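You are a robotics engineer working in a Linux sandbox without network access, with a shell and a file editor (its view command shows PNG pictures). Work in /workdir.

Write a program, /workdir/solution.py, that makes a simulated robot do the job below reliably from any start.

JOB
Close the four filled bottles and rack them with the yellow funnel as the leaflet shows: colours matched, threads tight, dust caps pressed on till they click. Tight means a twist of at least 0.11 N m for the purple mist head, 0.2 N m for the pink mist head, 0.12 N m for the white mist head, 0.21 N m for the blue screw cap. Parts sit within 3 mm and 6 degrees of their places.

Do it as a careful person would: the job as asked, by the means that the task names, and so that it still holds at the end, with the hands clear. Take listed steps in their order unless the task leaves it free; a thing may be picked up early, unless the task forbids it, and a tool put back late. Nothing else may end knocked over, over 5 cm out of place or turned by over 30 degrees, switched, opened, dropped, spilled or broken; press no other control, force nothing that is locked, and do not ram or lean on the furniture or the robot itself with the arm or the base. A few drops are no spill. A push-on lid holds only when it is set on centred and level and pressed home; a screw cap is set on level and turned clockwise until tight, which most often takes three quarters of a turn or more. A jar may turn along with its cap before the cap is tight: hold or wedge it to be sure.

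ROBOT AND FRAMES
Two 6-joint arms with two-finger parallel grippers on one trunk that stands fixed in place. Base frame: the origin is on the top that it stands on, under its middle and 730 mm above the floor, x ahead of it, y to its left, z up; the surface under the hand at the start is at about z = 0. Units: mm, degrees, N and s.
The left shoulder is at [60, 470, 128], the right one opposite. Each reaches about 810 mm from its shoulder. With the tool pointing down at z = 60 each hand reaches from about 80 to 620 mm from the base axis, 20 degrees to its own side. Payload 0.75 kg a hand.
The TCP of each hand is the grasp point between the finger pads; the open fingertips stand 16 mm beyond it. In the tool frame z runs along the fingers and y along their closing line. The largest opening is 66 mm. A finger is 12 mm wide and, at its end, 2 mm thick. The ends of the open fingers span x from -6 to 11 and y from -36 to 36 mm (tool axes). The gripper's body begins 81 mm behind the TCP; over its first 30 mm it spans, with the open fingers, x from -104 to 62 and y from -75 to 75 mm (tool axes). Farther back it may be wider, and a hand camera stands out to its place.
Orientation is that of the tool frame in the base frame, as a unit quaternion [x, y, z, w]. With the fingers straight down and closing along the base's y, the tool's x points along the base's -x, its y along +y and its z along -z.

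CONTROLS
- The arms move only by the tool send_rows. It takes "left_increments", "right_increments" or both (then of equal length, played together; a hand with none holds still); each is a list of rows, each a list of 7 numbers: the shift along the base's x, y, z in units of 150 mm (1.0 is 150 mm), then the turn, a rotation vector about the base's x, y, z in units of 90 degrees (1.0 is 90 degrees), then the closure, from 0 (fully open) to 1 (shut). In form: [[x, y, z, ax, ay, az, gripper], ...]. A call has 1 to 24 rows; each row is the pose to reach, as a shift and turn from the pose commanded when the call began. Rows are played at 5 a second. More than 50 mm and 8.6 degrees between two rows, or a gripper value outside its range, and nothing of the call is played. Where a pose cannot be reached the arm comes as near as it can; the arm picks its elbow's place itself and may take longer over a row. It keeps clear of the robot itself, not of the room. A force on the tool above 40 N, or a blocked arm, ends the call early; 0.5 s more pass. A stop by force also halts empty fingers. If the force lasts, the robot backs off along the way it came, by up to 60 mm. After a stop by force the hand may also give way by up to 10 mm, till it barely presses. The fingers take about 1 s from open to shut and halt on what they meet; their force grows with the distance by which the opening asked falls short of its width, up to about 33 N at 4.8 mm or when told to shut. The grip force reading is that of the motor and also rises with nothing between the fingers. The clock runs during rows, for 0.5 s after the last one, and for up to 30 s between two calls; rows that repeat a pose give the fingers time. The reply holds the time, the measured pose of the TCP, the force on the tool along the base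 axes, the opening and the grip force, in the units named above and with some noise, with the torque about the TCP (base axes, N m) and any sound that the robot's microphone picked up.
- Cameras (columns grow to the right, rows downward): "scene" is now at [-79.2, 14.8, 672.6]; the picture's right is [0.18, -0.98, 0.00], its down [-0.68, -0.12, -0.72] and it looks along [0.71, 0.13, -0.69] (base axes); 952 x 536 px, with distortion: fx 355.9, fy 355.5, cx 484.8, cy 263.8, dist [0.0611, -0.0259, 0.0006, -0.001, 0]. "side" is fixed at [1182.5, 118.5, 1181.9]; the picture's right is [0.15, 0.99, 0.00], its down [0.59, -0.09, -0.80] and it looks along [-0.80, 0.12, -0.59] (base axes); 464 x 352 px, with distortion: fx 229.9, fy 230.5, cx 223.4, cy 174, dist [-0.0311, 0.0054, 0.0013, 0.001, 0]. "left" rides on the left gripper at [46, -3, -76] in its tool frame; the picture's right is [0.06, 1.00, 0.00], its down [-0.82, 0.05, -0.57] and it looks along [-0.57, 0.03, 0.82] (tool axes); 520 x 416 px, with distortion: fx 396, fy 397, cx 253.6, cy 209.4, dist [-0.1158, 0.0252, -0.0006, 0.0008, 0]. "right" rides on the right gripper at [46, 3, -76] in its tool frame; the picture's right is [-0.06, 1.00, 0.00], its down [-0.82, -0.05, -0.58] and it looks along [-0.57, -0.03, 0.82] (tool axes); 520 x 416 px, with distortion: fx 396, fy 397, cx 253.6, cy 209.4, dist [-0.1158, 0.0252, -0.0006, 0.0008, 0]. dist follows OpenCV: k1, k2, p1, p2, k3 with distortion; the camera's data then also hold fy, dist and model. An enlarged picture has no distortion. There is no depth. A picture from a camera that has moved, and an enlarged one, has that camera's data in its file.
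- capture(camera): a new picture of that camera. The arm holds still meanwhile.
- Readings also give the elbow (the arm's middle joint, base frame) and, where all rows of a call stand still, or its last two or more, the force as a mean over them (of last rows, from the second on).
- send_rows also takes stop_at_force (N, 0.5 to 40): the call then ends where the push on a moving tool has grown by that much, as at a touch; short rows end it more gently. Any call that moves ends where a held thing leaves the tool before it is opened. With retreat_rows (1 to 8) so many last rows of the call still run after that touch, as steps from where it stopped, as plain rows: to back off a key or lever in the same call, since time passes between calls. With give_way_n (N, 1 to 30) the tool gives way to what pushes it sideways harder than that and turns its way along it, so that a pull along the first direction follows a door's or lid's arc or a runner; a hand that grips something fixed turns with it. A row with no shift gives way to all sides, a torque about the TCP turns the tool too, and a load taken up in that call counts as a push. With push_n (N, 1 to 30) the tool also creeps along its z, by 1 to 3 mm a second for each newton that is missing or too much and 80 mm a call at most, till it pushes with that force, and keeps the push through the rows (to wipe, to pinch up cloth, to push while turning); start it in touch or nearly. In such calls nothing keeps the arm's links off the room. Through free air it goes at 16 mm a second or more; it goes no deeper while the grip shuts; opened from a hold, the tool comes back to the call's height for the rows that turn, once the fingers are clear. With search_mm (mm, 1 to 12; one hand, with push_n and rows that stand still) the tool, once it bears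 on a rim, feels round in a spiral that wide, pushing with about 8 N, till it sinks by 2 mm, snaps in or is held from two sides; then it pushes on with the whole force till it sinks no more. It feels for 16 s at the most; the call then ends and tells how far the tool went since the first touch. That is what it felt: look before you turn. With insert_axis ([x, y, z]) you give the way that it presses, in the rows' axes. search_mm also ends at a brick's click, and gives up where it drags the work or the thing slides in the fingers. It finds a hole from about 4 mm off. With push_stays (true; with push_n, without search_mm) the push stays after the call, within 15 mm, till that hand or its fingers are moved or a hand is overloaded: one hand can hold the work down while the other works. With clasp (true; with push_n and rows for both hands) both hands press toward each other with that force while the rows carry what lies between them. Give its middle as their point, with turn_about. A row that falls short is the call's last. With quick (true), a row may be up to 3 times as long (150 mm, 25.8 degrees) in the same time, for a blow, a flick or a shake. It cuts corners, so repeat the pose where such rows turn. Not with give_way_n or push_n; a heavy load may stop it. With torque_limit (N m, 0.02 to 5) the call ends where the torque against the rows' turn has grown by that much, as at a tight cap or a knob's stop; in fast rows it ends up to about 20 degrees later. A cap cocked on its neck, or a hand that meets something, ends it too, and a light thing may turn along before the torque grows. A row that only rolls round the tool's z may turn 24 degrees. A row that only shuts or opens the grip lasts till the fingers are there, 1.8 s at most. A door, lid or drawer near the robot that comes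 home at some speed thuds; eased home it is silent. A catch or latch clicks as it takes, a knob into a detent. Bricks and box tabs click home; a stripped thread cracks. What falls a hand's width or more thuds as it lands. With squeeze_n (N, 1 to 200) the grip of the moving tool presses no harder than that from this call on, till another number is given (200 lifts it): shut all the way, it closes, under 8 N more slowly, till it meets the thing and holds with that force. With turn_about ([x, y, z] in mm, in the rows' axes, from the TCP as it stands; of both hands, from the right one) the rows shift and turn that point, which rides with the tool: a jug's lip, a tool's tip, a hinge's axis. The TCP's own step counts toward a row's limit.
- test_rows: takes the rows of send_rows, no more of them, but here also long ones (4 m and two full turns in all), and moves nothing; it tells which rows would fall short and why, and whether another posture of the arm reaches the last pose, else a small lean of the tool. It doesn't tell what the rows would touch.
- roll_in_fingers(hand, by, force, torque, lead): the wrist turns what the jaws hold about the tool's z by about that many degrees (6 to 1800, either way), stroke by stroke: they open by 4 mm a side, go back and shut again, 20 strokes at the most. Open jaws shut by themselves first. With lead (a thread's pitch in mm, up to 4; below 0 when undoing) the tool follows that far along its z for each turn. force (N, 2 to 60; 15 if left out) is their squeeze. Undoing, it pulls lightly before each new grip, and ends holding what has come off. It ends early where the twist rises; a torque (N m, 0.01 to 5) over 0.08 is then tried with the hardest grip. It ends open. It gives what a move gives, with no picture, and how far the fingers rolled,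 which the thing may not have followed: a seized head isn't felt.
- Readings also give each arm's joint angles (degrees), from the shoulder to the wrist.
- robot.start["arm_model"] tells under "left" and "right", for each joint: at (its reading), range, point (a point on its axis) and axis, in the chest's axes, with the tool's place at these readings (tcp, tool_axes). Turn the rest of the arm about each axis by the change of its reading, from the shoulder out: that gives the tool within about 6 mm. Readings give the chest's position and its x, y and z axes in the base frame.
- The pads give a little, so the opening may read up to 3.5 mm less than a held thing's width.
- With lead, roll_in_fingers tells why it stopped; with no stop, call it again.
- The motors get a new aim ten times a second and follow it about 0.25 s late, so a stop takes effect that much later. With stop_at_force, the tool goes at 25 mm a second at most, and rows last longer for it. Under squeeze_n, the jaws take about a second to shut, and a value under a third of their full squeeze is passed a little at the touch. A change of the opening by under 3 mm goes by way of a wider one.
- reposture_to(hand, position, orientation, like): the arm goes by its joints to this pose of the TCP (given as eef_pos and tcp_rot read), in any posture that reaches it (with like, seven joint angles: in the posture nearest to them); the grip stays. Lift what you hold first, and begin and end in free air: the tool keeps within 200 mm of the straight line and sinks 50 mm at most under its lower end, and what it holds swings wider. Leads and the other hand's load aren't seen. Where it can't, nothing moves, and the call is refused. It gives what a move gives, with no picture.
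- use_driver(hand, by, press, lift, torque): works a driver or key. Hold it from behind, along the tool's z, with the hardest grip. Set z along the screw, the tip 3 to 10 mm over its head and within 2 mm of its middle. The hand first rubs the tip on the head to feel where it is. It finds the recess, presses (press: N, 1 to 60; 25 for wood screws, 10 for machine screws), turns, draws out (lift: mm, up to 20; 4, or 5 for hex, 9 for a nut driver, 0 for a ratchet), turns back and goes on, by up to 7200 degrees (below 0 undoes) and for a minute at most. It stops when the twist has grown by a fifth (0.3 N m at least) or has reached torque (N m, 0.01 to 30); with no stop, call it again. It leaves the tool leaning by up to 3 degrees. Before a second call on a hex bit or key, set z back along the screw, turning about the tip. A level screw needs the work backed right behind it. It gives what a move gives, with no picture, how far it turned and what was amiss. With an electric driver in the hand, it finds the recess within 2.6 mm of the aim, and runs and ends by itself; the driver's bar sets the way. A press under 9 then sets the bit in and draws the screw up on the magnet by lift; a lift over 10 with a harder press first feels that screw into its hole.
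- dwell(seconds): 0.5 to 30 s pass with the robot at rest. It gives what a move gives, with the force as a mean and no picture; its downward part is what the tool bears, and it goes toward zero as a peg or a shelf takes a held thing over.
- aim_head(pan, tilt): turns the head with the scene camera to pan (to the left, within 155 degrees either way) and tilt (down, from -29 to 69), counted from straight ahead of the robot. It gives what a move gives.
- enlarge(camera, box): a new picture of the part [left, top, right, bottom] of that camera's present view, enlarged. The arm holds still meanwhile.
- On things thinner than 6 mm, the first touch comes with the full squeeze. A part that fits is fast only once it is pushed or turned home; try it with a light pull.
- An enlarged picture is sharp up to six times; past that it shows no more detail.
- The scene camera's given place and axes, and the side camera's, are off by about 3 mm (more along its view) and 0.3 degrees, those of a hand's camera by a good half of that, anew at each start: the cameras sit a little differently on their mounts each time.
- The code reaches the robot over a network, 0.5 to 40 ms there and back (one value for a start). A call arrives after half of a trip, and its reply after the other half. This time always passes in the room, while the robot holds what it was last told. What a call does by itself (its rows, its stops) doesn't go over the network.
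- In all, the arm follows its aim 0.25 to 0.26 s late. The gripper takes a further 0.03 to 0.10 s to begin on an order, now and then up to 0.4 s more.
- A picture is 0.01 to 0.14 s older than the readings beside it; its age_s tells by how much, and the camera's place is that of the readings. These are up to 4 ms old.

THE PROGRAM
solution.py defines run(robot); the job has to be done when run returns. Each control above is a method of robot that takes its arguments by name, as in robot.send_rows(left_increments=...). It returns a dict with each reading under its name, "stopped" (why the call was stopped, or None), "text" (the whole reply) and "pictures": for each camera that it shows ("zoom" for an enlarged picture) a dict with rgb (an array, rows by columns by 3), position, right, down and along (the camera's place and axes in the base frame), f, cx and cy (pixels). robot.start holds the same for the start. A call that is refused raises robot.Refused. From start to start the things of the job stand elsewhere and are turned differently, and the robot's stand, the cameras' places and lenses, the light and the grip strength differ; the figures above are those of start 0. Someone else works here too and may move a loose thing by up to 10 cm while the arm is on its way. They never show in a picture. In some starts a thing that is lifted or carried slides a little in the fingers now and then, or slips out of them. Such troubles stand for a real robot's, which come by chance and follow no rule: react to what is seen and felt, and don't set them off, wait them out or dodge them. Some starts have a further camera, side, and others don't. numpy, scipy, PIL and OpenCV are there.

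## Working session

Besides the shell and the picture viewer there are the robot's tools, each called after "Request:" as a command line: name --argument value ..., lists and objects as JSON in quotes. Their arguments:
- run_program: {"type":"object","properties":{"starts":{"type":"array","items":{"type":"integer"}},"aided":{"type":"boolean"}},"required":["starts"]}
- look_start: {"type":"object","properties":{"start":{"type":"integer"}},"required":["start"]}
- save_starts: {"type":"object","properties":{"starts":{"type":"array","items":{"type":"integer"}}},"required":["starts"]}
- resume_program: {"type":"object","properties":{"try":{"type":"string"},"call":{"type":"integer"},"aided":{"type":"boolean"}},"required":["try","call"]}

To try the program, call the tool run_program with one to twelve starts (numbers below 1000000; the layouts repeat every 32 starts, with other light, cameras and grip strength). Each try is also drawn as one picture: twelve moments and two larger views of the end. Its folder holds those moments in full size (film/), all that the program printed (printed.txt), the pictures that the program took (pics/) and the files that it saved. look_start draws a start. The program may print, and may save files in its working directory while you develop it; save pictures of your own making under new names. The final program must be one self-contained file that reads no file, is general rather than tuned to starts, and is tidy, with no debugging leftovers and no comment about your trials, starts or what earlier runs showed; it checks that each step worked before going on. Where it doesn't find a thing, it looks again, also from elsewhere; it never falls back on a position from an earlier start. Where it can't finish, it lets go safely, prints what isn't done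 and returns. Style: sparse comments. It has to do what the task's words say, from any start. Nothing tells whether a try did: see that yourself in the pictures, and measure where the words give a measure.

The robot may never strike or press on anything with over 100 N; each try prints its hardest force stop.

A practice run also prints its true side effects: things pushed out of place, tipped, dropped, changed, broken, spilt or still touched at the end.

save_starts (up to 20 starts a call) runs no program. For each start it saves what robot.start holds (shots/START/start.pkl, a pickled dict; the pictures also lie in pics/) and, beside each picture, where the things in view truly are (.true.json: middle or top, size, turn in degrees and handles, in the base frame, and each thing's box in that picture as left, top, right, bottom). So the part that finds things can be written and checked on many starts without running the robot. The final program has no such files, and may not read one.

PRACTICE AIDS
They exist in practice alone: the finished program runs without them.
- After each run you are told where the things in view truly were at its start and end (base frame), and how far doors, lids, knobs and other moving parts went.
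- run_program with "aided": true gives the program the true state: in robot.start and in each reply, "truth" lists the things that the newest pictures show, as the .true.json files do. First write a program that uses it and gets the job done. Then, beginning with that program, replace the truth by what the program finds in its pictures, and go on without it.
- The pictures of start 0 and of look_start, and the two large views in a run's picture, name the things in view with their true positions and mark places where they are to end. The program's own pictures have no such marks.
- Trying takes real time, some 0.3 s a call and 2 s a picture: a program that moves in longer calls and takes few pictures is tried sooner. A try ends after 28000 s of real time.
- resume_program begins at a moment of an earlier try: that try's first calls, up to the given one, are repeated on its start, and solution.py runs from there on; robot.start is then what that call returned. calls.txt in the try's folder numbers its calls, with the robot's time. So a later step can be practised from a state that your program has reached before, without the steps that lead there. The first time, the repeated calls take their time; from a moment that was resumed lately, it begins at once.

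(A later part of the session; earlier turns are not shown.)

```bash
cd /workdir && sed -n 85,160p src/25_parts.py; cat src/40_look.py
```

```text
def mist_head(foot, stem, tilts):
    walls = [(foot + z0, foot + z1, r, r, OWN) for z0, z1, r in ((0, 13.9, 10.5), (14, 19.8, 8.4), (20, 32.7, 6))]
    rims = [(foot, 10.5, 0, -1, OWN)] + [(z, r, 0.8, 1, OWN) for _, z, r, _, _ in walls]
    return Shape([(stem, 0, foot), (10.5, foot, foot + 14), (8.4, foot + 14, foot + 33)], walls, rims, True, tilts, foot + 14)


SLIM = bottle(16, (45.3, 62.7), 69, 8, 78.5, 8.8, 92)
STOUT = bottle(19.1, (45.8, 63.3), 70, 9, 80.5, 8.8, 94)
REFILL = bottle(26.8, (38, 84), 104, 21, 126, 10.8, 140, PLAIN)
FUNNEL = Shape([(5.9, 0, 26), (15, 26, 40), (26, 40, 60)],
               [(0, 24, 5.1, 5.9, OWN), (24, 55.3, 5.9, 25.6, OWN), (55.3, 60, 25.6, 25.6, OWN)],
               [(55.3, 25.6, 0, -1, OWN), (60, 25.6, 0, 1, OWN)], True, (0, 68, 180), 50, (24, 4.2))
HEAD = mist_head(72, 1.5, (85,))
DUST_CAP = cap(9.5, 0, 22)
SCREW_CAP = cap(12.8, 0, 15)
SPARE_SPRAYER = mist_head(81, 19, (0,))
SUPPLY_BOTTLE = cap(13, 143, 163, [(32, 0, 143)], (0,))
PLAIN_SHAPES = FUNNEL, HEAD, DUST_CAP, SCREW_CAP
COLOURS = "purple", "pink", "white"
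WANTED = [("refill bottle", REFILL), ("purple-banded bottle", SLIM), ("pink-banded bottle", SLIM),
          ("white-banded bottle", STOUT), ("yellow funnel", FUNNEL), ("blue screw cap", SCREW_CAP),
          *[(colour + " mist head", HEAD) for colour in COLOURS], *[(colour + " dust cap", DUST_CAP) for colour in COLOURS]]
BYSTANDERS = [("green-capped supply", SUPPLY_BOTTLE),
              *[(colour + " spare sprayer", SPARE_SPRAYER) for colour in COLOURS + ("green", "blue")]]


class Part:
    """A loose thing; p is the middle of its foot, and its axis points to its top."""

    def __init__(self, name, shape, p=None, axis=UP):
        self.name, self.shape, self.p, self.axis = name, shape, p, axis
        self.colour = name.split()[0].split("-")[0].replace("refill", "label")
        self.merit, self.ends_known = 0.0, False

    def moved(self, p, axis):
        return Part(self.name, self.shape, p, axis)

    def at(self, height):
        return self.p + self.axis * height

    def middle(self):
        return self.at(self.shape.middle)

    def distance(self, X):
        X = X - self.p
        along = X @ self.axis
        out = np.sqrt(np.maximum(np.sum(X * X, -1) - along ** 2, 0))
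        gaps = [(out - r, np.maximum(z0 - along, along - z1)) for r, z0, z1 in self.shape.stack]
        return np.min([np.hypot(np.maximum(a, 0), np.maximum(b, 0)) + np.minimum(np.maximum(a, b), 0)
                       for a, b in gaps], 0)

    def hides(self, X, eye, margin=0.0):
        R = frame(self.axis)
        x, y, z = np.moveaxis((X - self.p) @ R, -1, 0)
        dx, dy, dz = np.moveaxis((eye - X) @ R + 1e-9, -1, 0)
        nearest = -(x * dx + y * dy) / (dx * dx + dy * dy)
        hidden = np.zeros(x.shape, bool)
        for r, z0, z1 in self.shape.stack:
            a, b = ((z0 - margin - z) / dz).clip(0, 1), ((z1 + margin - z) / dz).clip(0, 1)
            t = np.clip(nearest, np.minimum(a, b), np.maximum(a, b))
            hidden |= (a != b) & (np.hypot(x + dx * t, y + dy * t) < r + margin)
        return hidden

    def bounds(self):
        ends = np.array([self.p, self.at(self.shape.height)])
        return ends.min(0) - self.shape.radius, ends.max(0) + self.shape.radius


def post(x, y, radius, height):
    return Part("post", Shape([(radius, 0, height)]), vec(x, y, 0))


# Cross-sections of a finger along the tool's z: from x, to x, thickness.
FINGER = vec((16, -6, 6, 2.5), (0, -11, 10, 7), (-20, -18, 14, 14), (-45, -27, 20, 24), (-62, -27, 20, 27),
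# ---------------------------------------------------------------- looking

BALL = unit(list(itertools.product((-1, -0.5, 0.5, 1), repeat=3)))


def block_fingers(view, arm):
    p, R = arm.pose()
    corners = vec((8, -1.5, 18), (-8, -1.5, 18), (8, 5, 18), (14, -1.5, -25), (-16, -1.5, -25), (14, 22, -25),
                  (16, -1.5, -55), (-25, -1.5, -55), (16, 30, -55)) + (0, arm.gap / 2, 0)
    along = np.linspace(0, 1, 6)[:, None, None, None]
    for side in -1, 1:
        view.block(p + ((corners[:, None] * along + corners * (1 - along)) * (1, side, 1)) @ R.T)


def block_arm(view, arm):
    centres, radii = arm_balls(arm, arm.q, arm.gap)
    fingers = centres[radii == 0]
    groups = [fingers[side::2, None] + BALL * 3 for side in (0, 1)]
    groups += [centres[k] + BALL * (radii[k] * 1.15 + 5) for k in np.flatnonzero(radii)]
    for points in groups:
        if ((points - view.p) @ view.R[:, 2]).min() > 20:
            view.block(points)


class Looker(Mover):
    def hidden(self, X, eye, skip=()):
        """Which points lie behind something known."""
        hidden = np.zeros(X.shape[:-1], bool)
        for fixture in self.fixtures + [self.leaflet]:
            hidden |= fixture.hides(X, eye, -1.5)
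        for part in self.placed():
            if part not in skip:
                hidden |= part.hides(X, eye, 1.5)
        return hidden

    def balance(self, view, camera):
        """Gives the view its tones: brightness, redness and blueness, measured against the mat."""
        X = vec(*[self.board.point(x, y, 8) for x in range(-65, 66, 10) for y in range(-210, 211, 15)])
        u = view.pixel(X)
        u = u[view.sees(u) & ~self.hidden(X, view.p)]
        tones = np.log(view.soft + 6) @ np.array([[1 / 3, 1, 0], [1 / 3, -1, -1], [1 / 3, 0, 1]], "f4")
        if len(u) > 150 or camera not in self.casts:
            self.casts[camera] = np.nanmedian(sample(tones, u), 0)
        view.tones = tones - self.casts[camera]

    def look(self, arm):
        """A picture by a hand's camera, placed by the landmarks that it shows."""
        picture = self.call("capture", camera=arm.name)["pictures"][arm.name]
        arm.note_mount(picture)
        view = View(picture)
        view.p, view.R = view.expected = arm.camera(arm.q)
        block_fingers(view, arm)
        block_arm(view, self.other(arm))
        edges = np.concatenate([f.edges for f in self.fixtures])
        edges = edges[~self.hidden(edges[:, 0], view.p)]
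        doubt = arm.camera_doubt() * 2 + np.diag([1.0] * 3 + [rad(0.25) ** 2] * 3)
        unsure = np.sqrt(np.diag(doubt)[3:].max()) * view.f[0] > 8
        fits = []
        for R in likely_turns(view, edges) if unsure else [view.R]:
            view.p, view.R = view.expected[0], R
            fits.append(locate_camera(view, edges, doubt, (12, 9, 6, 4, 3, 2)) + (view.p, view.R))
        information, fitting, seen, share, p, R = max(fits, key=lambda fit: fit[1] * (fit[3] + 0.3))
        view.fit = fitting, seen, share, False  # DEV
        if (fitting > 30 and share > 0.15) if unsure else fitting > max(15, seen / 2):
            view.fit = fitting, seen, share, True  # DEV
            arm.learn(p, R, information)
        view.p, view.R = arm.camera(arm.q)
        self.balance(view, arm.name)
        return view

    def zoom(self, arm, view, centre, width):
        """An enlarged picture of about this width (mm) round a point of a view that was just taken."""
        half = np.clip(view.scale(centre) * width / 2, view.size[0] / 12, view.size[0] / 2 - 1)
        half = half * view.size / view.size[0]
        middle = np.clip(view.pixel(centre), half, view.size - half)
        box = [int(v) for v in np.r_[middle - half, middle + half]]
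        camera = arm.name if arm else "scene"
        zoomed = View(self.call("enlarge", camera=camera, box=box)["pictures"]["zoom"])
        zoomed.p, zoomed.R = view.p, view.R
        for other in self.arms:
            (block_fingers if other is arm else block_arm)(zoomed, other)
        self.balance(zoomed, camera)
        return zoomed

    def vantage(self, arm, target, distance, way=UP):
        """Brings a hand's camera to where it sees the target from about this direction."""
        ways = unit(unit(way) + self.random.normal(0, 0.25, (16, 1, 3)) * np.linspace(0, 1.5, 16)[:, None, None])
        R = frame(ways) @ about(2, rad(np.arange(0, 360, 15))) @ DOWN @ frame(unit(arm.mount_R @ (0, -0.2, 1))).T
        eyes = target + ways * distance
        q, room = arm.joints_for(eyes - R @ arm.mount_p, R)
        cost = norm((q - arm.q) * LEVERS) + 20 * angle_between(ways, way) + 4 * angle_between(R[..., 2], -UP)
        hidden = vec(*[any(f.hides(target + UP * 9, eye) for f in self.fixtures) for eye in eyes[:, 0]])
        usable = room > rad(3)
        q, cost = q[usable], (cost + 2000 * hidden[:, None])[usable]
        clear = self.hand_room(arm, q, 66, self.obstacles(arm)) > 25
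        if not clear.any():
            raise Trouble("the %s hand cannot look there" % arm.name)
        self.travel(arm, q[clear][cost[clear].argmin()])

    def overview(self, centre, width):
        return self.zoom(None, self.scene, centre, width)

    def scene_view(self):
        view = View(self.call("capture", camera="scene")["pictures"]["scene"])
        if self.scene:
            view.p, view.R = self.scene.p, self.scene.R
        return view

    def find_fixtures(self):
        self.call("aim_head", pan=-15, tilt=55)
        self.call("dwell", seconds=0.5)
        scene = self.scene = self.scene_view()
        shares = [self.find_fixture(scene, fixture, range(100, 600, 8)) for fixture in self.fixtures]
        view = self.overview((self.rack.p + self.board.p) / 2 + (20, 0, 20), 800)
        fit_fixtures(view, self.fixtures, (10, 6, 3, 2, 2), 1)
        scene.p, scene.R = view.p, view.R
        scene.grey = cv2.morphologyEx(scene.grey, cv2.MORPH_CLOSE, np.ones((5, 5)))
        if min(*shares, self.find_fixture(scene, self.leaflet, range(300, 700, 8))) < 0.3:
            raise Trouble("the rack, the stand or the leaflet is not in view")

    def find_fixture(self, view, fixture, xs):
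        fits = []
        for pose in search_fixture(view, fixture, xs, range(-450, 450, 8)):
            fixture.place(pose)
            fits.append((fit_fixtures(view, [fixture], (7, 7, 5, 3, 2), 0.01)[0], fixture.pose))
        share, pose = max(fits, key=lambda fit: fit[0])
        fixture.place(pose)
        return share
```

```bash
cd /workdir && cat src/45_find.py
```

```text
# ---------------------------------------------------------------- finding the parts

Fit = collections.namedtuple("Fit", "part paint edges seen")
GRID = vec(*itertools.product(range(100, 620, 4), range(-620, 460, 4), [0]))
# Where a part's foot goes, how far above that it is free, the part that it sits on, and its axis there.
Seat = collections.namedtuple("Seat", "p rise host axis", defaults=(0, None, UP))
HANGING = {HEAD: 22, FUNNEL: 68}
SINK = {HEAD: 4.5, SCREW_CAP: 4.5, DUST_CAP: 6}
SURE, LIKELY = 0.45, 0.2


def edge_places(view, part, u, du, paint, reach):
    """Where (mm outward) the picture has an edge near each point of a contour, and how clear it is."""
    pixels = np.median(norm(du))
    reach = max(reach, 1.5 / pixels)
    count = min(int(reach * pixels / 0.6), 20) + 3
    steps = np.arange(-count, count + 1) * reach / (count - 3)
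    U = u[:, None] + du[:, None] * steps[:, None]
    aside = du[:, None, ::-1] * (1, -1) * max(0.7, 1.5 / pixels)
    rgb = sample(view.soft, np.array([U - aside, U, U + aside])).mean(0)
    level = np.nan_to_num(rgb, nan=255).mean((1, 2))[:, None] + 20
    slope = norm(rgb[:, 3:-1] - rgb[:, 1:-3]) / level
    alike = sample(view.paint(part.colour), U, 0)[np.arange(len(u)), :, paint]
    favour = 0.3 + np.maximum(alike[:, :-4] - alike[:, 4:], 0)
    offset, height = peak(slope, steps[2:-2], reach * 0.8, 0.4, favour)
    return offset, ramp(height, 0.03, 0.1) * view.sees(u + du * offset[:, None])


def quality(fit):
    return fit.edges * (1 + fit.paint)


def looseness(shift, turn_by, R=np.eye(3)):
    """Information about a pose that is known to these millimetres and degrees along the axes R."""
    R = np.kron(np.eye(2), R)
    return R @ np.diag(np.r_[shift, rad(turn_by)] ** -2.0) @ R.T


def backed(X, eye, part, things):
    """Which points lie in line with a known thing of the part's colour."""
    far = X + (X - eye) * np.clip((X[..., 2:] - 9) / (eye[2] - X[..., 2:]), 0, 1)
    over = np.zeros(X.shape[:-1], bool)
    for thing in things:
        loose = isinstance(thing, Part)
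        if loose and thing.colour == part.colour or part.colour == "white" and not (loose and thing.shape in PLAIN_SHAPES):
            over |= thing.hides(far, eye, 0.5)
    return over


def roundness(cap, view, end):
    """How much better the outline of a lying cap fits a rounded than a sharp rim at one end."""
    radius, height, size = cap.shape.radius, cap.shape.height * (end > 0), view.scale(cap.p)
    slopes = np.gradient(cv2.GaussianBlur(view.soft, (0, 0), 0.7), axis=(0, 1))
    edges = np.sqrt(norm(np.concatenate(slopes, -1))).astype("f4")
    around = about(2, np.linspace(0, 2 * np.pi, 120))[:, :, 0] @ frame(cap.axis).T
    side = unit(np.cross(cap.axis, view.p - cap.p)) * (radius - 0.5)
    total = 0
    for rounding, sign in (1.5, 1), (0, -1):
        rings = [(rounding * (1 - np.cos(a)), rounding * (1 - np.sin(a))) for a in rad(range(0, 91, 15))] + [(0, 9)]
        u = view.pixel(np.concatenate([around * (radius - r) + cap.at(height - end * z) for r, z in rings]))
        drawn = cv2.polylines(np.zeros(edges.shape, "u1"), [cv2.convexHull((u * 16).astype("i4"))], True, 255, 1, cv2.LINE_AA, 4)
        drawn = cv2.GaussianBlur(drawn.astype("f4"), (0, 0), 0.8)
        for corner in view.pixel(cap.at(height - end * 0.5) + np.array([side, -side])).clip(0, view.size - 1):
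            patches = [cv2.getRectSubPix(image, (int(size * width),) * 2, tuple(corner))
                       for image, width in ((edges, 4.8), (drawn, 3))]
            total += sign * cv2.matchTemplate(*patches, cv2.TM_CCOEFF_NORMED).max()
    return total


def hollowness(cap, view, end):
    """How plainly an inner rim shows at one end of a cap."""
    around = about(2, np.linspace(0, 2 * np.pi, 40))[:, :, 0] @ frame(cap.axis).T * cap.shape.radius
    rings = cap.at(cap.shape.height * (end > 0)) + around * np.linspace(0.55, 0.92, 7)[:, None, None]
    tones = sample(view.tones, view.pixel(rings), 0)
    return np.median(norm(tones[2:] - tones[:-2]).max(0))


class Finder(Looker):
    def seat(self, part):
        """Where the leaflet has the part; None if what it goes on is not ready."""
        if part.shape in SINK:
            name, height, rise = {DUST_CAP: (part.colour + " mist head", 92, 13), SCREW_CAP: ("refill bottle", -7.5, 7.5),
                                  HEAD: (part.colour + "-banded bottle", -79.5, 79.5)}[part.shape]
            host = self.parts[name]
            return Seat(host.at(height % host.shape.height), rise, host) if host in self.done else None
        floor = 10 if part.shape is FUNNEL else 8
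        return Seat(self.rack.point(4, RACK_HOLES[part.colour][0], floor), 32 - floor)

    def stand_holes(self, part):
        height = HANGING.get(part.shape)
        return [Seat(self.board.point(40, y, height), 94 - height) for y in STAND_HOLES if height]

    def berths(self, part):
        """The seats in which a part is sunk in something else."""
        seat = self.seat(part) if part.name in dict(WANTED) else None
        sinks = {0, SINK.get(part.shape, 0)} if seat else ()
        return self.stand_holes(part) + [seat._replace(p=seat.p - UP * sink, rise=seat.rise + sink) for sink in sinks]

    def berth(self, part):
        near = [seat for seat in self.berths(part) if norm(seat.p - part.p) < 8 and part.axis[2] > 0.97]
        return min(near, key=lambda seat: norm(seat.p - part.p), default=None)

    def neighbours(self, part):
        return self.fixtures + [self.leaflet] + [other for other in self.placed() if other.name != part.name]

    def sights(self, part, views, spread=0.0):
        """The views that show some of a part, each with the known things in line with it."""
        centre, size = part.at(part.shape.height / 2), part.shape.height / 2 + part.shape.radius + spread
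        probes = part.middle() + BALL[::3] * part.shape.radius
        return [(view, [thing for thing in self.neighbours(part) if thing.hides(2 * centre - view.p, view.p, size)])
                for view in views if view.sees(view.pixel(probes)).any()]

    def outline_in(self, sight, part, p, axis, which=slice(None)):
        view, things = sight
        X, across, weight, paint = part.shape.contour(p, axis, view.p, which)
        u = view.pixel(X)
        weight = weight * view.sees(u)
        live = weight > 0
        for thing in things:
            weight[live] *= ~thing.hides(X[live], view.p, 1.0 if isinstance(thing, Part) else -1.0)
        return X, across, u, view.pixel(X + across) - u, weight, paint

    def paint_score(self, part, p, axis, sights, reach, most=200):
        """How well the part's colours end at its contour, for many poses at once; and how much of it is seen."""
        which = np.flatnonzero(part.shape.marks[:, 7])
        which = which[::-(-len(which) // most)]
        paints = np.unique(part.shape.marks[which, 7])
        got = seen = np.zeros(p.shape[:-1] + paints.shape)
        for view, things in sights:
            X, _, u, du, weight, paint = self.outline_in((view, things), part, p, axis, which)
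            both = np.array([u - du * (reach + 1.7 * (paint == LIQUID)[..., None]), u + du * reach])
            inside, outside = np.take_along_axis(sample(view.paint(part.colour), both, 0), paint[None, ..., None], -1)[..., 0]
            if part.colour == "white":
                outside = outside * ramp(np.abs(np.subtract(*sample(view.tones, both, 0)[..., 0])), 0.4, 0.1)
            contrast = np.where(backed(X, view.p, part, things) & (paint == OWN), inside * 0.3, inside - outside * 0.8)
            weight = weight[..., None] * (paint[..., None] == paints) / len(which) * 2
            got, seen = got + (weight * contrast[..., None]).sum(-2), seen + weight.sum(-2)
        score = np.maximum(got / (seen + 0.2 / len(paints)), 0.02).prod(-1) ** (1 / len(paints))
        return score * (1 if part.shape.opaque else 1.3), seen.sum(-1)

    def refine(self, part, sights, prior, pivot, reaches=(3, 2, 1.2, 0.8)):
        """Fits a part's contour to the edges in the pictures; the prior is about its point at height 'pivot'."""
        centre, axis, moved = part.at(pivot), part.axis, np.zeros(6)
        share = 0.0
        for reach in reaches:
            rows = []
            for sight in sights:
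                X, across, u, du, weight, paint = self.outline_in(sight, part, centre - axis * pivot, axis)
                k = weight > 0.25
                if k.sum() > 5:
                    offset, clear = edge_places(sight[0], part, u[k], du[k], paint[k], reach)
                    noise = np.hypot(0.35, 0.7 / norm(du[k]))
                    rows.append(np.c_[offset, noise, weight[k], clear, across[k], np.cross(X[k] - centre, across[k])])
            if not rows:
                break
            rows = np.concatenate(rows)
            offset, noise, weight, clear = rows[:, :4].T
            step, _, miss = robust_step(rows[:, 4:], offset, np.maximum(reach / 2, noise), prior, -moved,
                                        noise * 2 / np.sqrt(weight * clear + 1e-9))
            centre, axis, moved = centre + step[:3], turn(step[3:]) @ axis, moved + step
            share = np.sum(weight * clear * (np.abs(miss) < noise)) / weight.sum()
        part = part.moved(centre - axis * pivot, axis)
        paint, seen = self.paint_score(part, part.p, part.axis, sights, 1.8)
        return Fit(part, float(paint), share, float(seen))

    def floor(self, shape, X):
        on_mat = (np.abs(self.board.own(X)[..., :2]) < (75, 220)).all(-1)
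        on_rack = (np.abs(self.rack.own(X)[..., :2]) < (36, 161)).all(-1) & (shape in PLAIN_SHAPES)
        return 8.0 * on_mat + 32.0 * on_rack

    def resting(self, shape, middle, axis):
        """The feet of parts that rest with their middles over these points."""
        p = middle - axis * shape.middle
        skin = p[..., None, :] + shape.skin @ flip(frame(axis))
        return p - UP * (skin[..., 2] - self.floor(shape, skin)).min(-1)[..., None]

    def refit(self, part, sights, reaches=(3, 2, 1.2, 0.8)):
        """Refines the pose of a part that stands, lies or leans."""
        tilt = angle_between(part.axis, UP)
        prior = (looseness((6, 6, 0.5), (0.15, 0.15, 1)) if tilt < 3 or tilt > 177 else
                 looseness((6, 6, 1), (2, 2, 20)) if abs(tilt - 90) < 3 else looseness((6, 6, 2), (10, 10, 20)))
        return self.refine(part, sights, prior, part.shape.middle, reaches)

    def relocate(self, part, view):
        """The best fit for a part within some millimetres of where it is thought to be."""
        sights = self.sights(part, [view], 10)
        shifts = [vec(x, y, 0) for x in range(-8, 9, 4) for y in range(-8, 9, 4) if x * x + y * y < 90]
        fits = [self.refit(part.moved(part.p + shift, part.axis), sights) for shift in shifts]
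        return max(fits, key=lambda fit: quality(fit) - 0.01 * norm(fit.part.middle() - part.middle()))

    def pose_near(self, part, spot, views):
        """The best pose in which a part may rest near a spot."""
        shape, fits = part.shape, []
        sights = self.sights(part.moved(spot - UP * shape.middle, UP), views, 15)
        for tilt in shape.tilts:
            free = 0 < tilt < 180
            count = 150 if free else 50
            poses = np.c_[self.random.normal(spot[:2], 1 + shape.radius / 4, (count, 2)),
                          np.full(count, rad(tilt)), self.random.uniform(-np.pi, np.pi, count)]
            for reach, least in (4, 0.12), (3, 0.2), (2, 0.25), (1.5, 0.25):
                axis = (about(2, poses[:, 3]) @ about(1, poses[:, 2]))[..., 2]
                p = self.resting(shape, poses[:, :3] * (1, 1, 0), axis)
                score = self.paint_score(part, p, axis, sights, reach, 50)[0]
                best = np.argsort(-score)[:6]
                if score[best[0]] < least:
                    break
                jitter = vec(0.6, 0.6, 0.02 * (free and tilt != 90), 0.06) * reach
                poses = np.r_[poses[best], self.random.normal(poses[best], jitter, (count // 12, 6, 4)).reshape(-1, 4)]
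            else:
                fits.append(self.refit(part.moved(p[best[0]], axis[best[0]]), sights))
                if tilt == 0 and fits[0].paint > 0.6 and fits[0].edges > 0.75:
                    break
        return max(fits, key=self.merit, default=None)

    def merit(self, fit):
        part = fit.part
        skin = part.p + part.shape.skin @ frame(part.axis).T
        inside = 0 if self.berth(part) else min(thing.distance(skin).min() for thing in self.neighbours(part))
        upright = angle_between(part.axis, UP) < 3
        return fit.paint * fit.edges * ramp(inside, -5, -2.5) * (1 if upright else 0.9)

    def spots(self, part, views, cells, count):
        """Places where blobs of the part's colour line up in the pictures."""
        shape = part.shape
        X = cells + UP * (self.floor(shape, cells) + (shape.middle if shape.tilts[0] == 0 else 10))[:, None]
        got, seen = np.zeros(len(X)), np.zeros(len(X))
        for view in views:
            maps = view.paint(part.colour)
            if part.colour == "white":
                maps = maps * ramp(view.tones[..., :1], -0.7, 0.5)
            _, maps, liquid = cv2.split(cv2.resize(maps, None, fx=0.25, fy=0.25, interpolation=cv2.INTER_AREA))
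            if not shape.opaque:
                maps = np.maximum(liquid, maps * cv2.GaussianBlur(liquid, (0, 0), 3) * 2.5)
            u = view.pixel(X)
            k = np.flatnonzero(view.sees(u))
            k = k[~self.hidden(X[k], view.p)]
            k = k[~backed(X[k], view.p, part, self.neighbours(part) if shape.opaque else [])]
            if len(k):
                size = np.median(view.scale(X[k])) * shape.marks[:, 0].max() / 4
                blob = cv2.GaussianBlur(maps, (0, 0), size * 0.5) - cv2.GaussianBlur(maps, (0, 0), size * 1.6)
                got[k] += sample(blob, (u[k] - 1.5) / 4, 0)
                seen[k] += 1
        score = got / (seen + 0.7)
        score[score < 0.06] = -np.inf
        return X[best_apart(score, X, shape.marks[:, 0].max() + 8, count)]

    def candidates(self, part, views, cells):
        for seat in self.berths(part):
            taken = any(norm(other.p - seat.p) < 8 for other in self.placed())
            if norm(cells[:, :2] - seat.p[:2]).min() < 10 and not taken:
                seated = part.moved(seat.p, UP)
                yield self.refit(seated, self.sights(seated, views))
        yield None
        for spot in self.spots(part, views, cells, 6):
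            yield self.pose_near(part, spot, views)

    def search(self, parts, views, cells=GRID):
        """Gives the parts that show in the pictures their poses, the clearest first."""
        for enough in SURE, LIKELY:
            fits = []
            for part in (part for part in parts if part.p is None):
                best = 0
                for fit in self.candidates(part, views, cells):
                    if fit:
                        fits.append((self.merit(fit), part, fit.part))
                        best = max(best, fits[-1][0])
                    if best > SURE or best > LIKELY and part.shape is HEAD and not fit:
                        break
            for merit, part, found in sorted(fits, key=lambda fit: -fit[0]):
                if part.p is None and merit > LIKELY * 0.7 and all(norm(other.p - found.p) > 8 for other in self.placed()):
                    fit = self.refit(found, self.sights(found, views), (1.2, 0.8))
                    if self.merit(fit) > (LIKELY if self.berth(found) else enough):
                        part.p, part.axis, part.merit = fit.part.p, fit.part.axis, self.merit(fit)

    def nearer_arm(self, X):
        return min(self.arms, key=lambda arm: norm(arm.shoulder - X) + 40 * (arm is self.left))

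    def look_at(self, target, distance, way=UP, arm=None):
        arm = arm or self.nearer_arm(target)
        self.park(self.other(arm))
        self.vantage(arm, target, distance, way)
        return self.look(arm)

    def overviews(self):
        middle = (self.rack.p + self.board.p) / 2
        return [self.overview(middle + (50, y, 40), 800) for y in (-170, 260)]

    def round_of_looks(self):
        for arm, x, y, way in ((self.right, -70, -60, (-0.15, -0.25, 1)), (self.right, -70, -240, (0.25, 0, 1)),
                               (self.right, 100, -150, (0.05, 0, 1)), (self.right, 100, 70, (0, -0.2, 1)),
                               (self.left, -60, 160, (0, 0.3, 1)), (self.left, 20, 280, (0.2, 0.1, 1)),
                               (self.left, 90, 160, (-0.1, 0.1, 1))):
            try:
                yield self.look_at(self.board.point(x, y, 0), 360, vec(*way), arm)
            except Trouble:
                continue

    def survey(self):
        for arm in self.arms:
            self.glide(arm, self.parking(arm), DOWN, 200, rest=False)
        self.find_fixtures()
        views = self.overviews() + list(self.round_of_looks())
        self.search(self.parts.values(), views)
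        for part in self.wanted:
            if part.p is None or part.merit < 0.3 and not self.berth(part):
                self.find(part, views)

    def find(self, part, views=()):
        """Looks for a part, first where it was, then from the head, then from everywhere, and last from nearby."""
        views, last, part.ends_known = list(views), part.p, False

        def looks():
            if last is not None:
                yield [self.look_at(last * (1, 1, 0), 330)]
            for _ in range(2):
                for arm in self.arms:
                    self.park(arm)
                yield self.overviews()
                yield from ([view] for view in self.round_of_looks())

        for new in looks():
            views += new
            part.p = None
            self.search([part], views)
            if part.p is not None and part.merit < SURE:
                views.append(self.look_at(part.middle(), 240, unit(self.nearer_arm(part.p).shoulder - part.p) * 0.3 + UP))
                part.p = None
                self.search([part], views)
            if part.p is not None:
                return
        raise Trouble("the %s was not found" % part.name)

    def follow_rack(self, view):
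        rack, before = self.rack, self.rack.pose
        racked = [(part, rack.own(part.p)) for part in self.placed() if self.seated(part)]

        def fit():
            X = rack.edges[:, 0]
            shown = np.mean(view.sees(view.pixel(X)) & ~self.hidden(X, view.p))
            return fit_fixtures(view, [rack], (5, 3, 2, 2), 0.01, lambda X: self.hidden(X, view.p))[0], shown

        share, shown = fit()
        if shown > 0.35 and share < 0.3 * shown:
            self.find_fixture(self.scene_view(), rack, np.arange(-112, 113, 8) + before[0])
            share, shown = fit()
        if share < max(0.2, 0.4 * shown) or norm((rack.pose - before) * (1, 1, 150)) < 0.5:
            rack.place(before)
        for part, own in racked:
            part.p = rack.point(*own)

    def seated(self, part):
        """Whether the part is on the seat that the leaflet gives it."""
        berth = self.berth(part)
        return bool(berth) and abs(self.rack.own(berth.p)[0]) < 20 and all(part is not arm.held for arm in self.arms)

    def glance(self):
        """Checks from the head whether the rack or a loose part has moved."""
        view = self.overview((self.rack.p + self.board.p) / 2 + (20, 0, 30), 800)
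        self.follow_rack(view)
        for part in self.placed():
            if self.berth(part) or any(part is arm.held for arm in self.arms):
                continue
            fit = self.refit(part, self.sights(part, [view]), (2, 1))
            if fit.seen > 0.7 and fit.paint < 0.15:
                old = part.p, part.axis
                part.p = None
                self.search([part], [view], GRID[norm(GRID - old[0] * (1, 1, 0)) < 140])
                if part.p is None:
                    part.p, part.axis = old
                else:
                    part.ends_known = False

    def confirm(self, part, view):
        """Checks in a view that a part is where it is thought to be, and corrects that."""
        fit = self.relocate(part, view)
        if quality(fit) < 0.55:
            raise Lost("the %s is not where it should be" % part.name)
        part.p, part.axis = fit.part.p, fit.part.axis

    def tell_ends(self, cap):
        """Looks at a cap from nearby, and turns its axis round if that points to the open end."""
        by_outline = cap.shape is DUST_CAP and abs(cap.axis[2]) < 0.6
        ways = {end: unit(cap.axis * end + UP * 1.1) for end in (1, -1)}
        end = max(ways, key=lambda end: cap.axis[2] * end - self.hidden(cap.middle() + cap.axis * end * 8,
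                                                                         cap.middle() + ways[end] * 240, [cap]))
        view = self.look_at(cap.middle(), 240, unit(UP - cap.axis * cap.axis[2]) if by_outline else ways[end])
        self.confirm(cap, view)
        view = self.zoom(self.nearer_arm(cap.middle()), view, cap.middle(), 52)
        seen = self.refit(cap, self.sights(cap, [view]), (1.5, 1, 0.6, 0.4)).part
        self.dbg = (roundness(seen, view, 1), roundness(seen, view, -1), hollowness(seen, view, end), end)  # DEV
        if (roundness(seen, view, 1) < roundness(seen, view, -1) if by_outline else
                (hollowness(seen, view, end) > 0.15) == (end > 0)):
            cap.p, cap.axis = cap.at(cap.shape.height), -cap.axis
        cap.ends_known = True
```

```bash
cd /workdir && cat src/50_hands.py src/60_job.py
```

```text
# ---------------------------------------------------------------- picking and placing

# The fingertips reach down to 'low' on the part and 'depth' past its axis; they come 'slack' wider than it is.
# A lying cap can also be taken askew, so that it turns between the fingers, or by its ends.
Hold = collections.namedtuple("Hold", "low width depth squeeze slack cost skew", defaults=(0,))
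Plan = collections.namedtuple("Plan", "cost arm hold tilt yaw")
HOLDS = {SLIM: [Hold(32, 32, 12, 28, 15, 0), Hold(50, 32, 12, 28, 13, 12), Hold(80, 18, 7, 28, 15, 30)],
         STOUT: [Hold(32, 38, 12, 28, 15, 0), Hold(51, 38, 12, 28, 13, 12), Hold(82, 18, 7, 28, 15, 30)],
         REFILL: [Hold(66, 54, 12, 28, 12, 0), Hold(88, 54, 12, 28, 12, 12), Hold(127.5, 22, 7, 28, 15, 30)],
         FUNNEL: [Hold(48, 51.5, 8, 18, 14, 0)],
         HEAD: [Hold(74.5, 21, 7, 20, 15, 0), Hold(74, 21, 3.5, 20, 12, 6)],
         DUST_CAP: [Hold(7, 19, 7, 24, 15, 0), Hold(6, 19, 4, 24, 13, 6), Hold(3, 19, 4, 24, 8, 20),
                    Hold(5, 19, 4, 24, 14, 40, 25), Hold(5, 19, 4, 24, 14, 40, -25), Hold(5, 22, 4, 24, 10, 30, 90)],
         SCREW_CAP: [Hold(3.5, 26, 6, 24, 15, 0), Hold(1.5, 26, 3.5, 24, 13, 6), Hold(1.5, 26, 4, 24, 8, 20),
                     Hold(1.5, 26, 4, 24, 12, 40, 20), Hold(1.5, 26, 4, 24, 12, 40, -20), Hold(1.5, 15, 4, 24, 12, 30, 90)]}
YAWS = rad(np.arange(-180, 180, 10))
TILTS = rad(np.arange(-140, 141, 10))
BACK = 45


def grasp_pose(p, axis, hold, tilt, yaw):
    R = frame(axis) @ about(2, yaw) @ about(1, tilt) @ DOWN @ about(2, rad(hold.skew))
    height = hold.low + hold.depth * np.maximum(np.cos(tilt), 0) + 6 * np.abs(np.sin(tilt))
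    return p + axis * np.asarray(height)[..., None] - R[..., 2] * (16 - hold.depth), R


def opening(hold):
    return hold.width + hold.slack


def back_off(part, hold):
    """How far the hand draws back to be clear of a part."""
    return max(BACK, part.shape.height - hold.low + 6)


class Handler(Finder):
    def pose_costs(self, arm, part, at, R, hold, rise, host=None, margin=1.0):
        """The cost of having the open hand round a part in each of these poses, and of coming and leaving."""
        cost, joints, gap = np.full(len(at), np.inf), np.zeros((len(at), 6)), opening(hold)
        ok = np.flatnonzero(R[:, 2, 2] < 0.05)
        if len(ok):
            back = R[ok, :, 2] * back_off(part, hold)
            places = at[ok] + np.array([0 * back, -back / 2, -back, 0 * back + UP * rise / 2, 0 * back + UP * rise])
            q, room = arm.joints_for(places, np.broadcast_to(R[ok], places.shape + (3,)))
            room = np.where(np.abs(q - q[0]).max(-1) < rad(60), room, -1).min(0)
            joints[ok] = q[0]
            X, radii = arm_balls(arm, q[0], gap)
            good = (room > rad(2) * margin) & (X[..., 2].min(-1) > margin)
            good &= clearance(X, radii, [part] + [host] * (host is not None), table=False) > 2 * margin - 1
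            ok, q, room = ok[good], q[:, good], room[good]
        if len(ok):
            obstacles = self.obstacles(arm, [self.parts[part.name], host])
            X, radii = arm_balls(arm, q, gap)
            free = np.min([clearance(X[..., :TIP_POINTS, :], 0, obstacles, table=False) + 3, arm_room(X),
                           clearance(X[..., TIP_POINTS:, :], radii[TIP_POINTS:], obstacles)], (0, 1))
            cost[ok] = np.where(free > 3.5 * margin, 120 / np.maximum(free, 1) + 60 / np.degrees(room), np.inf)
        return cost, joints

    def grasp_costs(self, arm, part, hold, rise, host, tilts):
        tilt, yaw = np.meshgrid(tilts, YAWS, indexing="ij")
        at, R = grasp_pose(part.p, part.axis, hold, tilt.ravel(), yaw.ravel())
        cost, q = self.pose_costs(arm, part, at, R, hold, rise, host)
        return cost.reshape(tilt.shape), q.reshape(tilt.shape + (6,))

    def lift_for(self, part):
        berth = self.berth(part)
        return max(berth.rise + 10, 32) if berth else 32

    def picks(self, part):
        """For each hand and hold, the tilts at which it can take the part, their costs and the joints."""
        for arm, hold in itertools.product(self.arms, HOLDS[part.shape]):
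            if hold.skew and abs(part.axis[2]) > 0.2:
                continue
            tilts = TILTS[np.abs(np.abs(TILTS) - np.pi / 2) < rad(1 if hold.skew == 90 else 25 if hold.skew else 180)]
            cost, q = self.grasp_costs(arm, part, hold, self.lift_for(part), None, tilts)
            k = np.isfinite(cost).any(1)
            if k.any():
                yield arm, hold, tilts[k], cost[k], q[k]

    def plan(self, part, seat, picks=None):
        """The best way for one hand to take a part to a seat, or None."""
        plans = []
        for arm, hold, tilts, pick, pick_q in self.picks(part) if picks is None else picks:
            place, place_q = self.grasp_costs(arm, part.moved(seat.p, seat.axis), hold._replace(skew=90 * (hold.skew == 90)),
                                              seat.rise + 14, seat.host, tilts)
            slant = np.abs(np.abs(tilts) - np.arccos(seat.axis[2]))
            cost = (pick[:, :, None] + place[:, None] + norm(pick_q[:, :, None] - place_q[:, None]) * 1.5
                    + (slant * 15 + (tilts > 0.2) * 6)[:, None, None] + hold.cost)
            t, a, _ = np.unravel_index(cost.argmin(), cost.shape)
            plans.append(Plan(cost.min(), arm, hold, tilts[t], YAWS[a]))
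        return min((plan for plan in plans if np.isfinite(plan.cost)), key=lambda plan: plan.cost, default=None)

    def pick(self, part, plan):
        arm, hold = plan.arm, plan.hold
        planned, R = grasp_pose(part.p, part.axis, hold, plan.tilt, plan.yaw)
        back = R[:, 2] * back_off(part, hold)
        self.park(self.other(arm))
        arm.hold, arm.closure = hold, 1 - opening(hold) / 66
        self.travel(arm, arm.joints_for(planned - back, R)[0])
        self.glance()
        self.confirm(part, self.look(arm))
        p, R = min((grasp_pose(part.p, part.axis, hold, plan.tilt, yaw) for yaw in rad(np.arange(360))),
                   key=lambda pose: norm(turn_of(pose[1] @ R.T)))
        if norm(p - planned) > 9:
            raise Trouble("the %s has shifted" % part.name)
        near = p - back + R[:, 2] * (17 if part.shape.opaque else 0)
        self.glide(arm, near, R)
        self.settle(arm, near, R, hold.slack / 10, 2)
        self.glide(arm, p - R[:, 2] * 2, R, 60)
        self.settle(arm, p, R, 1.0, 3)
        self.fingers(arm, 0, squeeze_n=hold.squeeze)
        gap = arm.gap
        if not -4.5 < gap - hold.width < 3:
            raise Lost("the fingers did not close on the %s" % part.name)
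        (p, R), lift = arm.pose(), self.lift_for(part)
        arm.origin = self.berth(part) or Seat(part.p, axis=part.axis)
        axis = unit(part.axis @ R * ((0, 1, 0) if hold.skew == 90 else (1, 0, 1)))
        arm.held, arm.grip = part, ((part.middle() - p) @ R * (1, 0, 1) - axis * part.shape.middle, axis)
        self.glide(arm, p + UP * lift, R, 50)
        if self.check_grip(arm, self.look(arm)) > 6 or abs(arm.gap - gap) > 2.5:
            self.lower(arm, p, R, np.linspace(lift, 0, 11)[1:])
            self.let_go(arm)
            part.p, part.axis = arm.origin.p, arm.origin.axis
            self.withdraw(arm, part)
            raise Trouble("the %s slid in the fingers" % part.name)

    def check_grip(self, arm, view):
        """Measures how the part sits in the fingers; gives how far it has slid since the last look."""
        part, (p, R) = arm.held, arm.pose()
        pinch = (p + R[:, 2] * 8 - part.p) @ part.axis
        sights = self.sights(part, [view], 30)
        slide, aside, tip = vec(*itertools.product(np.arange(-3, 15 + part.shape.height / 4, 3), range(-6, 7, 3),
                                                   rad(np.arange(-30, 31, 5)))).T
        axis = turn(R[:, 1] * tip[:, None]) @ part.axis
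        foot = part.at(pinch) - axis * pinch - UP * slide[:, None] + np.cross(UP, R[:, 1]) * aside[:, None]
        paint = self.paint_score(part, foot, axis, sights, 2, 60)[0]
        prior = looseness((2.5, 1.5, 2.5), (1, 5, 1), R)
        fits = [self.refine(part, sights, looseness((1.5, 1.5, 1.5), (0.7, 1.5, 0.7), R), pinch, (2.5, 1.5, 1, 0.6))]
        fits += [self.refine(part.moved(foot[k], axis[k]), sights, prior, pinch + slide[k] * part.axis[2], (2.5, 1.5, 1, 0.6))
                 for k in best_apart(paint, np.c_[slide, aside, tip * 30], 5, 12)]
        fit = max(fits, key=lambda fit: quality(fit) * (1.3 if fit is fits[0] else 1) + 0.1 * (fit is fits[0]))
        self.dbg = fit, fits  # DEV
        if quality(fit) < 0.55:
            return 0.0
        slid = norm(fit.part.middle() - part.middle())
        arm.grip = (fit.part.p - p) @ R, fit.part.axis @ R
        self.carry_along(arm)
        return slid

    def place_pose(self, arm, seat, R):
        """The tool poses, nearest to the orientations R, that have the held part on a seat."""
        R = swing(R @ arm.grip[1], seat.axis) @ R
        return seat.p - R @ arm.grip[0], R

    def aim(self, arm, seat_of, R):
        """Looks at the held part and at what it goes on; gives the tool's pose with the part seated."""
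        view = self.look(arm)
        self.check_grip(arm, view)
        host = seat_of().host
        if host is not None:
            sights = [(view, things + [arm.held]) for view, things in self.sights(host, [view])]
            fit = self.refine(host, sights, looseness((1.5, 1.5, 0.5), (0.3, 0.3, 1)), host.shape.height, (2, 1.2, 0.8))
            if fit.edges > 0.4:
                host.p, host.axis = fit.part.p, UP
        return self.place_pose(arm, seat_of(), R)

    def lower(self, arm, p, R, heights):
        """Goes down by stages till something bears; gives the height that is left."""
        for height in heights:
            stopped = self.straight(arm, p + UP * height, R, 50)
            if stopped or arm.pose()[0][2] - p[2] > height + 1.5 and arm.force[2] > 5:
                break
        return arm.pose()[0][2] - p[2]

    def put(self, arm, seat_of):
        """Sets the held part on its seat and keeps hold of it."""
        part, seat = arm.held, seat_of()
        at, R = self.place_pose(arm, seat, arm.pose()[1])
        at, R = self.place_pose(arm, seat, turn(YAWS[:, None] * seat.axis) @ R)
        cost, q = self.pose_costs(arm, part.moved(seat.p, seat.axis), at, R, arm.hold, seat.rise + 14, seat.host, 0.3)
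        k = np.argmin(cost + norm(q - arm.q) * 1.5)
        if not np.isfinite(cost[k]):
            raise Trouble("the %s cannot be set down as it is held" % part.name)
        self.travel(arm, arm.joints_for(at[k] + UP * (seat.rise + 14), R[k])[0])
        self.glance()
        p, R = self.aim(arm, seat_of, R[k])
        mouth = seat.rise
        if part.shape is HEAD:
            self.hover(arm, p + UP * (mouth + 4), R, 1.5)
            mouth = 7.5 if seat.host else 0
            self.glide(arm, p + UP * (mouth + 14), R, 60)
            p, R = self.aim(arm, seat_of, R)
        for attempt in range(7):
            aside = about(2, attempt * 2.1)[:, 0] * 1.2 * (attempt > 1)
            self.hover(arm, p + aside + UP * (mouth + 3.5), R, 0.6 if mouth else 1.5)
            home = self.lower(arm, p + aside, R, [mouth - 7, 0] if mouth > 12 else [-0.5]) < max(3.5, mouth - 10)
            if home and (part.shape is not FUNNEL or self.check_grip(arm, self.look(arm)) < 5):
                return
            self.glide(arm, p + UP * (mouth + 14), R, 60)
            p, R = self.aim(arm, seat_of, R)
        raise Trouble("the %s does not go onto its seat" % part.name)

    def hover(self, arm, p, R, within):
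        self.glide(arm, p, R, 80)
        held = arm.held
        self.settle(arm, p, R, within, beyond=arm.grip[0] + arm.grip[1] * 72 * (held.shape is HEAD and within < 1))

    def let_go(self, arm):
        """Takes the load off the arm, then opens."""
        if abs(arm.force[2]) > 4:
            self.bear(arm, np.zeros(3))
        arm.held = None
        self.fingers(arm, opening(arm.hold))

    def withdraw(self, arm, part):
        p, R = arm.pose()
        self.glide(arm, p - R[:, 2] * back_off(part, arm.hold), R)


# ---------------------------------------------------------------- the job

TIGHT = {"purple mist head": 0.11, "pink mist head": 0.2, "white mist head": 0.12, "blue screw cap": 0.21}
STEPS = [["purple-banded bottle", "pink-banded bottle", "white-banded bottle", "refill bottle"], ["yellow funnel"],
         [colour + " mist head" for colour in COLOURS], ["blue screw cap"], [colour + " dust cap" for colour in COLOURS]]
CAPS = DUST_CAP, SCREW_CAP


class Job(Handler):
    def free_places(self, part, count):
        """Free places on the mat, the roomiest first."""
        places = vec(*[self.board.point(x, y, 8) for x in (-45, -20, 10, 40) for y in range(-180, 181, 20)
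                       if x < 0 or y > 70])
        others = [thing for thing in self.neighbours(part) if thing is not self.rack]
        free = clearance(places[:, None] + UP * vec(35, 90)[:, None], 0, others, 150, False) - part.shape.radius
        worth = np.where(free > 10, free - 0.1 * norm(places - part.p), -np.inf)
        return places[best_apart(worth, places, 60, count)]

    def standing_seats(self, part, count=6):
        if part.shape in HANGING:
            return [seat for seat in self.stand_holes(part) if part.shape.radius <
                    min(thing.distance(seat.p * (1, 1, 0) + UP * 125) for thing in self.neighbours(part))]
        return [Seat(p) for p in self.free_places(part, count)]

    def lying_seats(self, part):
        for place, heading in itertools.product(self.free_places(part, 4), rad([90, 135, 45, 180, 225, 270, 0, 315])):
            axis = about(2, heading)[:, 0]
            yield Seat(self.resting(part.shape, place, axis), axis=axis)

    def first_plan(self, part, seats, then=lambda part: True):
        """The first of the seats that a hand can take the part to, and from which the next move can be made."""
        picks = list(self.picks(part))
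        for seat in seats if picks else ():
            plan = self.plan(part, seat, picks)
            if plan and then(part.moved(seat.p, seat.axis)):
                return plan, seat
        return None

    def set_aside(self, part, plan, seat):
        self.pick(part, plan)
        self.put(plan.arm, lambda: seat)
        self.let_go(plan.arm)
        part.p, part.axis = seat.p, seat.axis
        part.ends_known &= seat.axis[2] < 0.5
        self.withdraw(plan.arm, part)
        self.confirm(part, self.look(plan.arm))

    def stand_up(self, cap):
        """Stands a cap that lies or is upside down on its open end; tells whether that could be done."""
        for _ in range(6):
            if not cap.ends_known:
                self.tell_ends(cap)
            if angle_between(cap.axis, UP) < 50:
                return True
            way = (self.first_plan(cap, self.standing_seats(cap))
                   or self.first_plan(cap, self.lying_seats(cap), lambda c: self.first_plan(c, self.standing_seats(c, 2))))
            if way is None:
                return False
            self.set_aside(cap, *way)
        return False

    def bring(self, part):
        """Takes a part to its seat; gives the hand, which still holds it."""
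        if part.shape in CAPS and not self.stand_up(part):
            raise Trouble("no hand can stand the %s up" % part.name)
        plan = self.plan(part, self.seat(part))
        if plan is None:
            way = self.first_plan(part, self.standing_seats(part), lambda moved: self.plan(moved, self.seat(part)))
            if way is None:
                raise Trouble("no hand can take the %s" % part.name)
            self.set_aside(part, *way)
            return self.bring(part)
        self.pick(part, plan)
        self.put(plan.arm, lambda: self.seat(part))
        return plan.arm

    def install(self, part):
        arm = self.nearer_arm(part.p)
        if part.shape is DUST_CAP or not self.seated(part):
            arm = self.bring(part)
            if part.shape is DUST_CAP:
                self.press_home(arm, part)
            self.let_go(arm)
            part.p, part.axis = self.seat(part).p - UP * SINK[DUST_CAP] * (part.shape is DUST_CAP), UP
        elif part.name not in TIGHT:
            self.done.add(part)
            return
        if part.name in TIGHT:
            arm = self.screw(arm, part)
        self.withdraw(arm, part)
        self.glance()
        self.confirm(part, self.look(arm))
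        self.done.add(part)

    def press_home(self, arm, part):
        self.heard = ""
        for force in 8, 14, 20, 26, 32:
            self.bear(arm, -UP * force)
            if "click" in self.heard:
                return

    def screwing_pose(self, arm, part, roll):
        p, R = grasp_pose(part.p, UP, HOLDS[part.shape][0], 0.0, 0.0)
        q = arm.joints_for(p, R)[0]
        q, room = arm.joints_for(p, about(2, q[5] - rad(roll)) @ R)
        return arm.true(q) + (room,)

    def screw(self, arm, part):
        bottle, hold, need = self.seat(part).host, HOLDS[part.shape][0], TIGHT[part.name]
        P, R, room = self.screwing_pose(arm, part, 0)
        near = norm(arm.pose()[0] - P) < 20
        if not near or angle_between(arm.pose()[1][:, 2], -UP) > 4:
            if near:
                self.withdraw(arm, part)
            if room < rad(3):
                arm = self.other(arm)
            self.park(self.other(arm))
            P, R, room = self.screwing_pose(arm, part, -165)
            arm.closure = 1 - opening(hold) / 66
            self.travel(arm, arm.joints_for(P + UP * BACK, R)[0])
            self.look(arm)
            self.glide(arm, P, R, 60)
        arm.hold = hold

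        def level():
            R = arm.pose()[1]
            return swing(R[:, 2], -UP) @ R

        lean, pivot, tight = 3.0, bottle.at(8), False
        side = self.rack.R[:, 1] * (-1 if bottle.shape is REFILL else 1)
        for stroke in range(5):
            if stroke:
                P[2] = arm.pose()[0][2]
                self.bear(arm, np.zeros(3), arm.joints_for(P, level())[0])
                self.fingers(arm, hold.width + 13)
            self.roll(arm, -165)
            self.settle(arm, P, level(), 1.2)
            self.fingers(arm, 0, squeeze_n=200 if need > 0.15 else 25)
            if arm.gap < hold.width - 4:
                raise Trouble("the fingers did not close on the %s" % part.name)
            self.bear(arm, -UP * 17)
            if stroke < 2:
                to = 45 if stroke else 165
                tight = self.roll(arm, to, 22, (to + 165) / 120, torque_limit=need + 0.04)
            while arm.q[5] < rad(135) and not tight:
                T = turn(np.cross(UP, side) * rad(lean))
                P[2] = arm.pose()[0][2]
                self.bear(arm, -UP * 15, arm.joints_for(pivot + T @ (P - pivot), T @ level())[0])
                tight = self.roll(arm, np.degrees(arm.q[5]) + 30, 6, 0.25, torque_limit=need + 0.04)
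                if abs(arm.torque[2]) > 0.09:
                    lean = min(lean + 1.5, 8)
            if tight:
                break
        P[2] = arm.pose()[0][2]
        self.bear(arm, np.zeros(3), arm.joints_for(P, level())[0])
        self.settle(arm, P, level(), 1.2)
        self.let_go(arm)
        part.p = self.seat(part).p - UP * SINK[part.shape]
        if not tight:
            raise Trouble("the %s did not get tight" % part.name)
        return arm

    def recover(self, part):
        """Gets the hands free after a mishap."""
        for arm in self.arms:
            if arm.held:
                for seat in self.standing_seats(part)[:3] + [arm.origin]:
                    try:
                        self.put(arm, lambda: seat)
                        break
                    except Lost:
                        break
                    except Trouble:
                        continue
            if arm.hold and arm.gap < opening(arm.hold) - 3:
                self.let_go(arm)
            if arm.hold and arm.pose()[0][2] < 200:
                self.withdraw(arm, part)

    def persist(self, action, part):
        for attempt in range(4):
            try:
                return action(part)
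            except Trouble as trouble:
                print("%s; trying again" % trouble)
                self.recover(part)
                if isinstance(trouble, Lost):
                    self.find(part)
        raise Trouble("the %s could not be put in place" % part.name)

    def work(self):
        self.survey()
        for step in STEPS:
            for part in self.wanted:
                if part.shape in CAPS and part not in self.done and angle_between(part.axis, UP) > 50:
                    self.persist(self.stand_up, part)
            for name in step:
                self.persist(self.install, self.parts[name])
        for arm in self.arms:
            self.park(arm)
```

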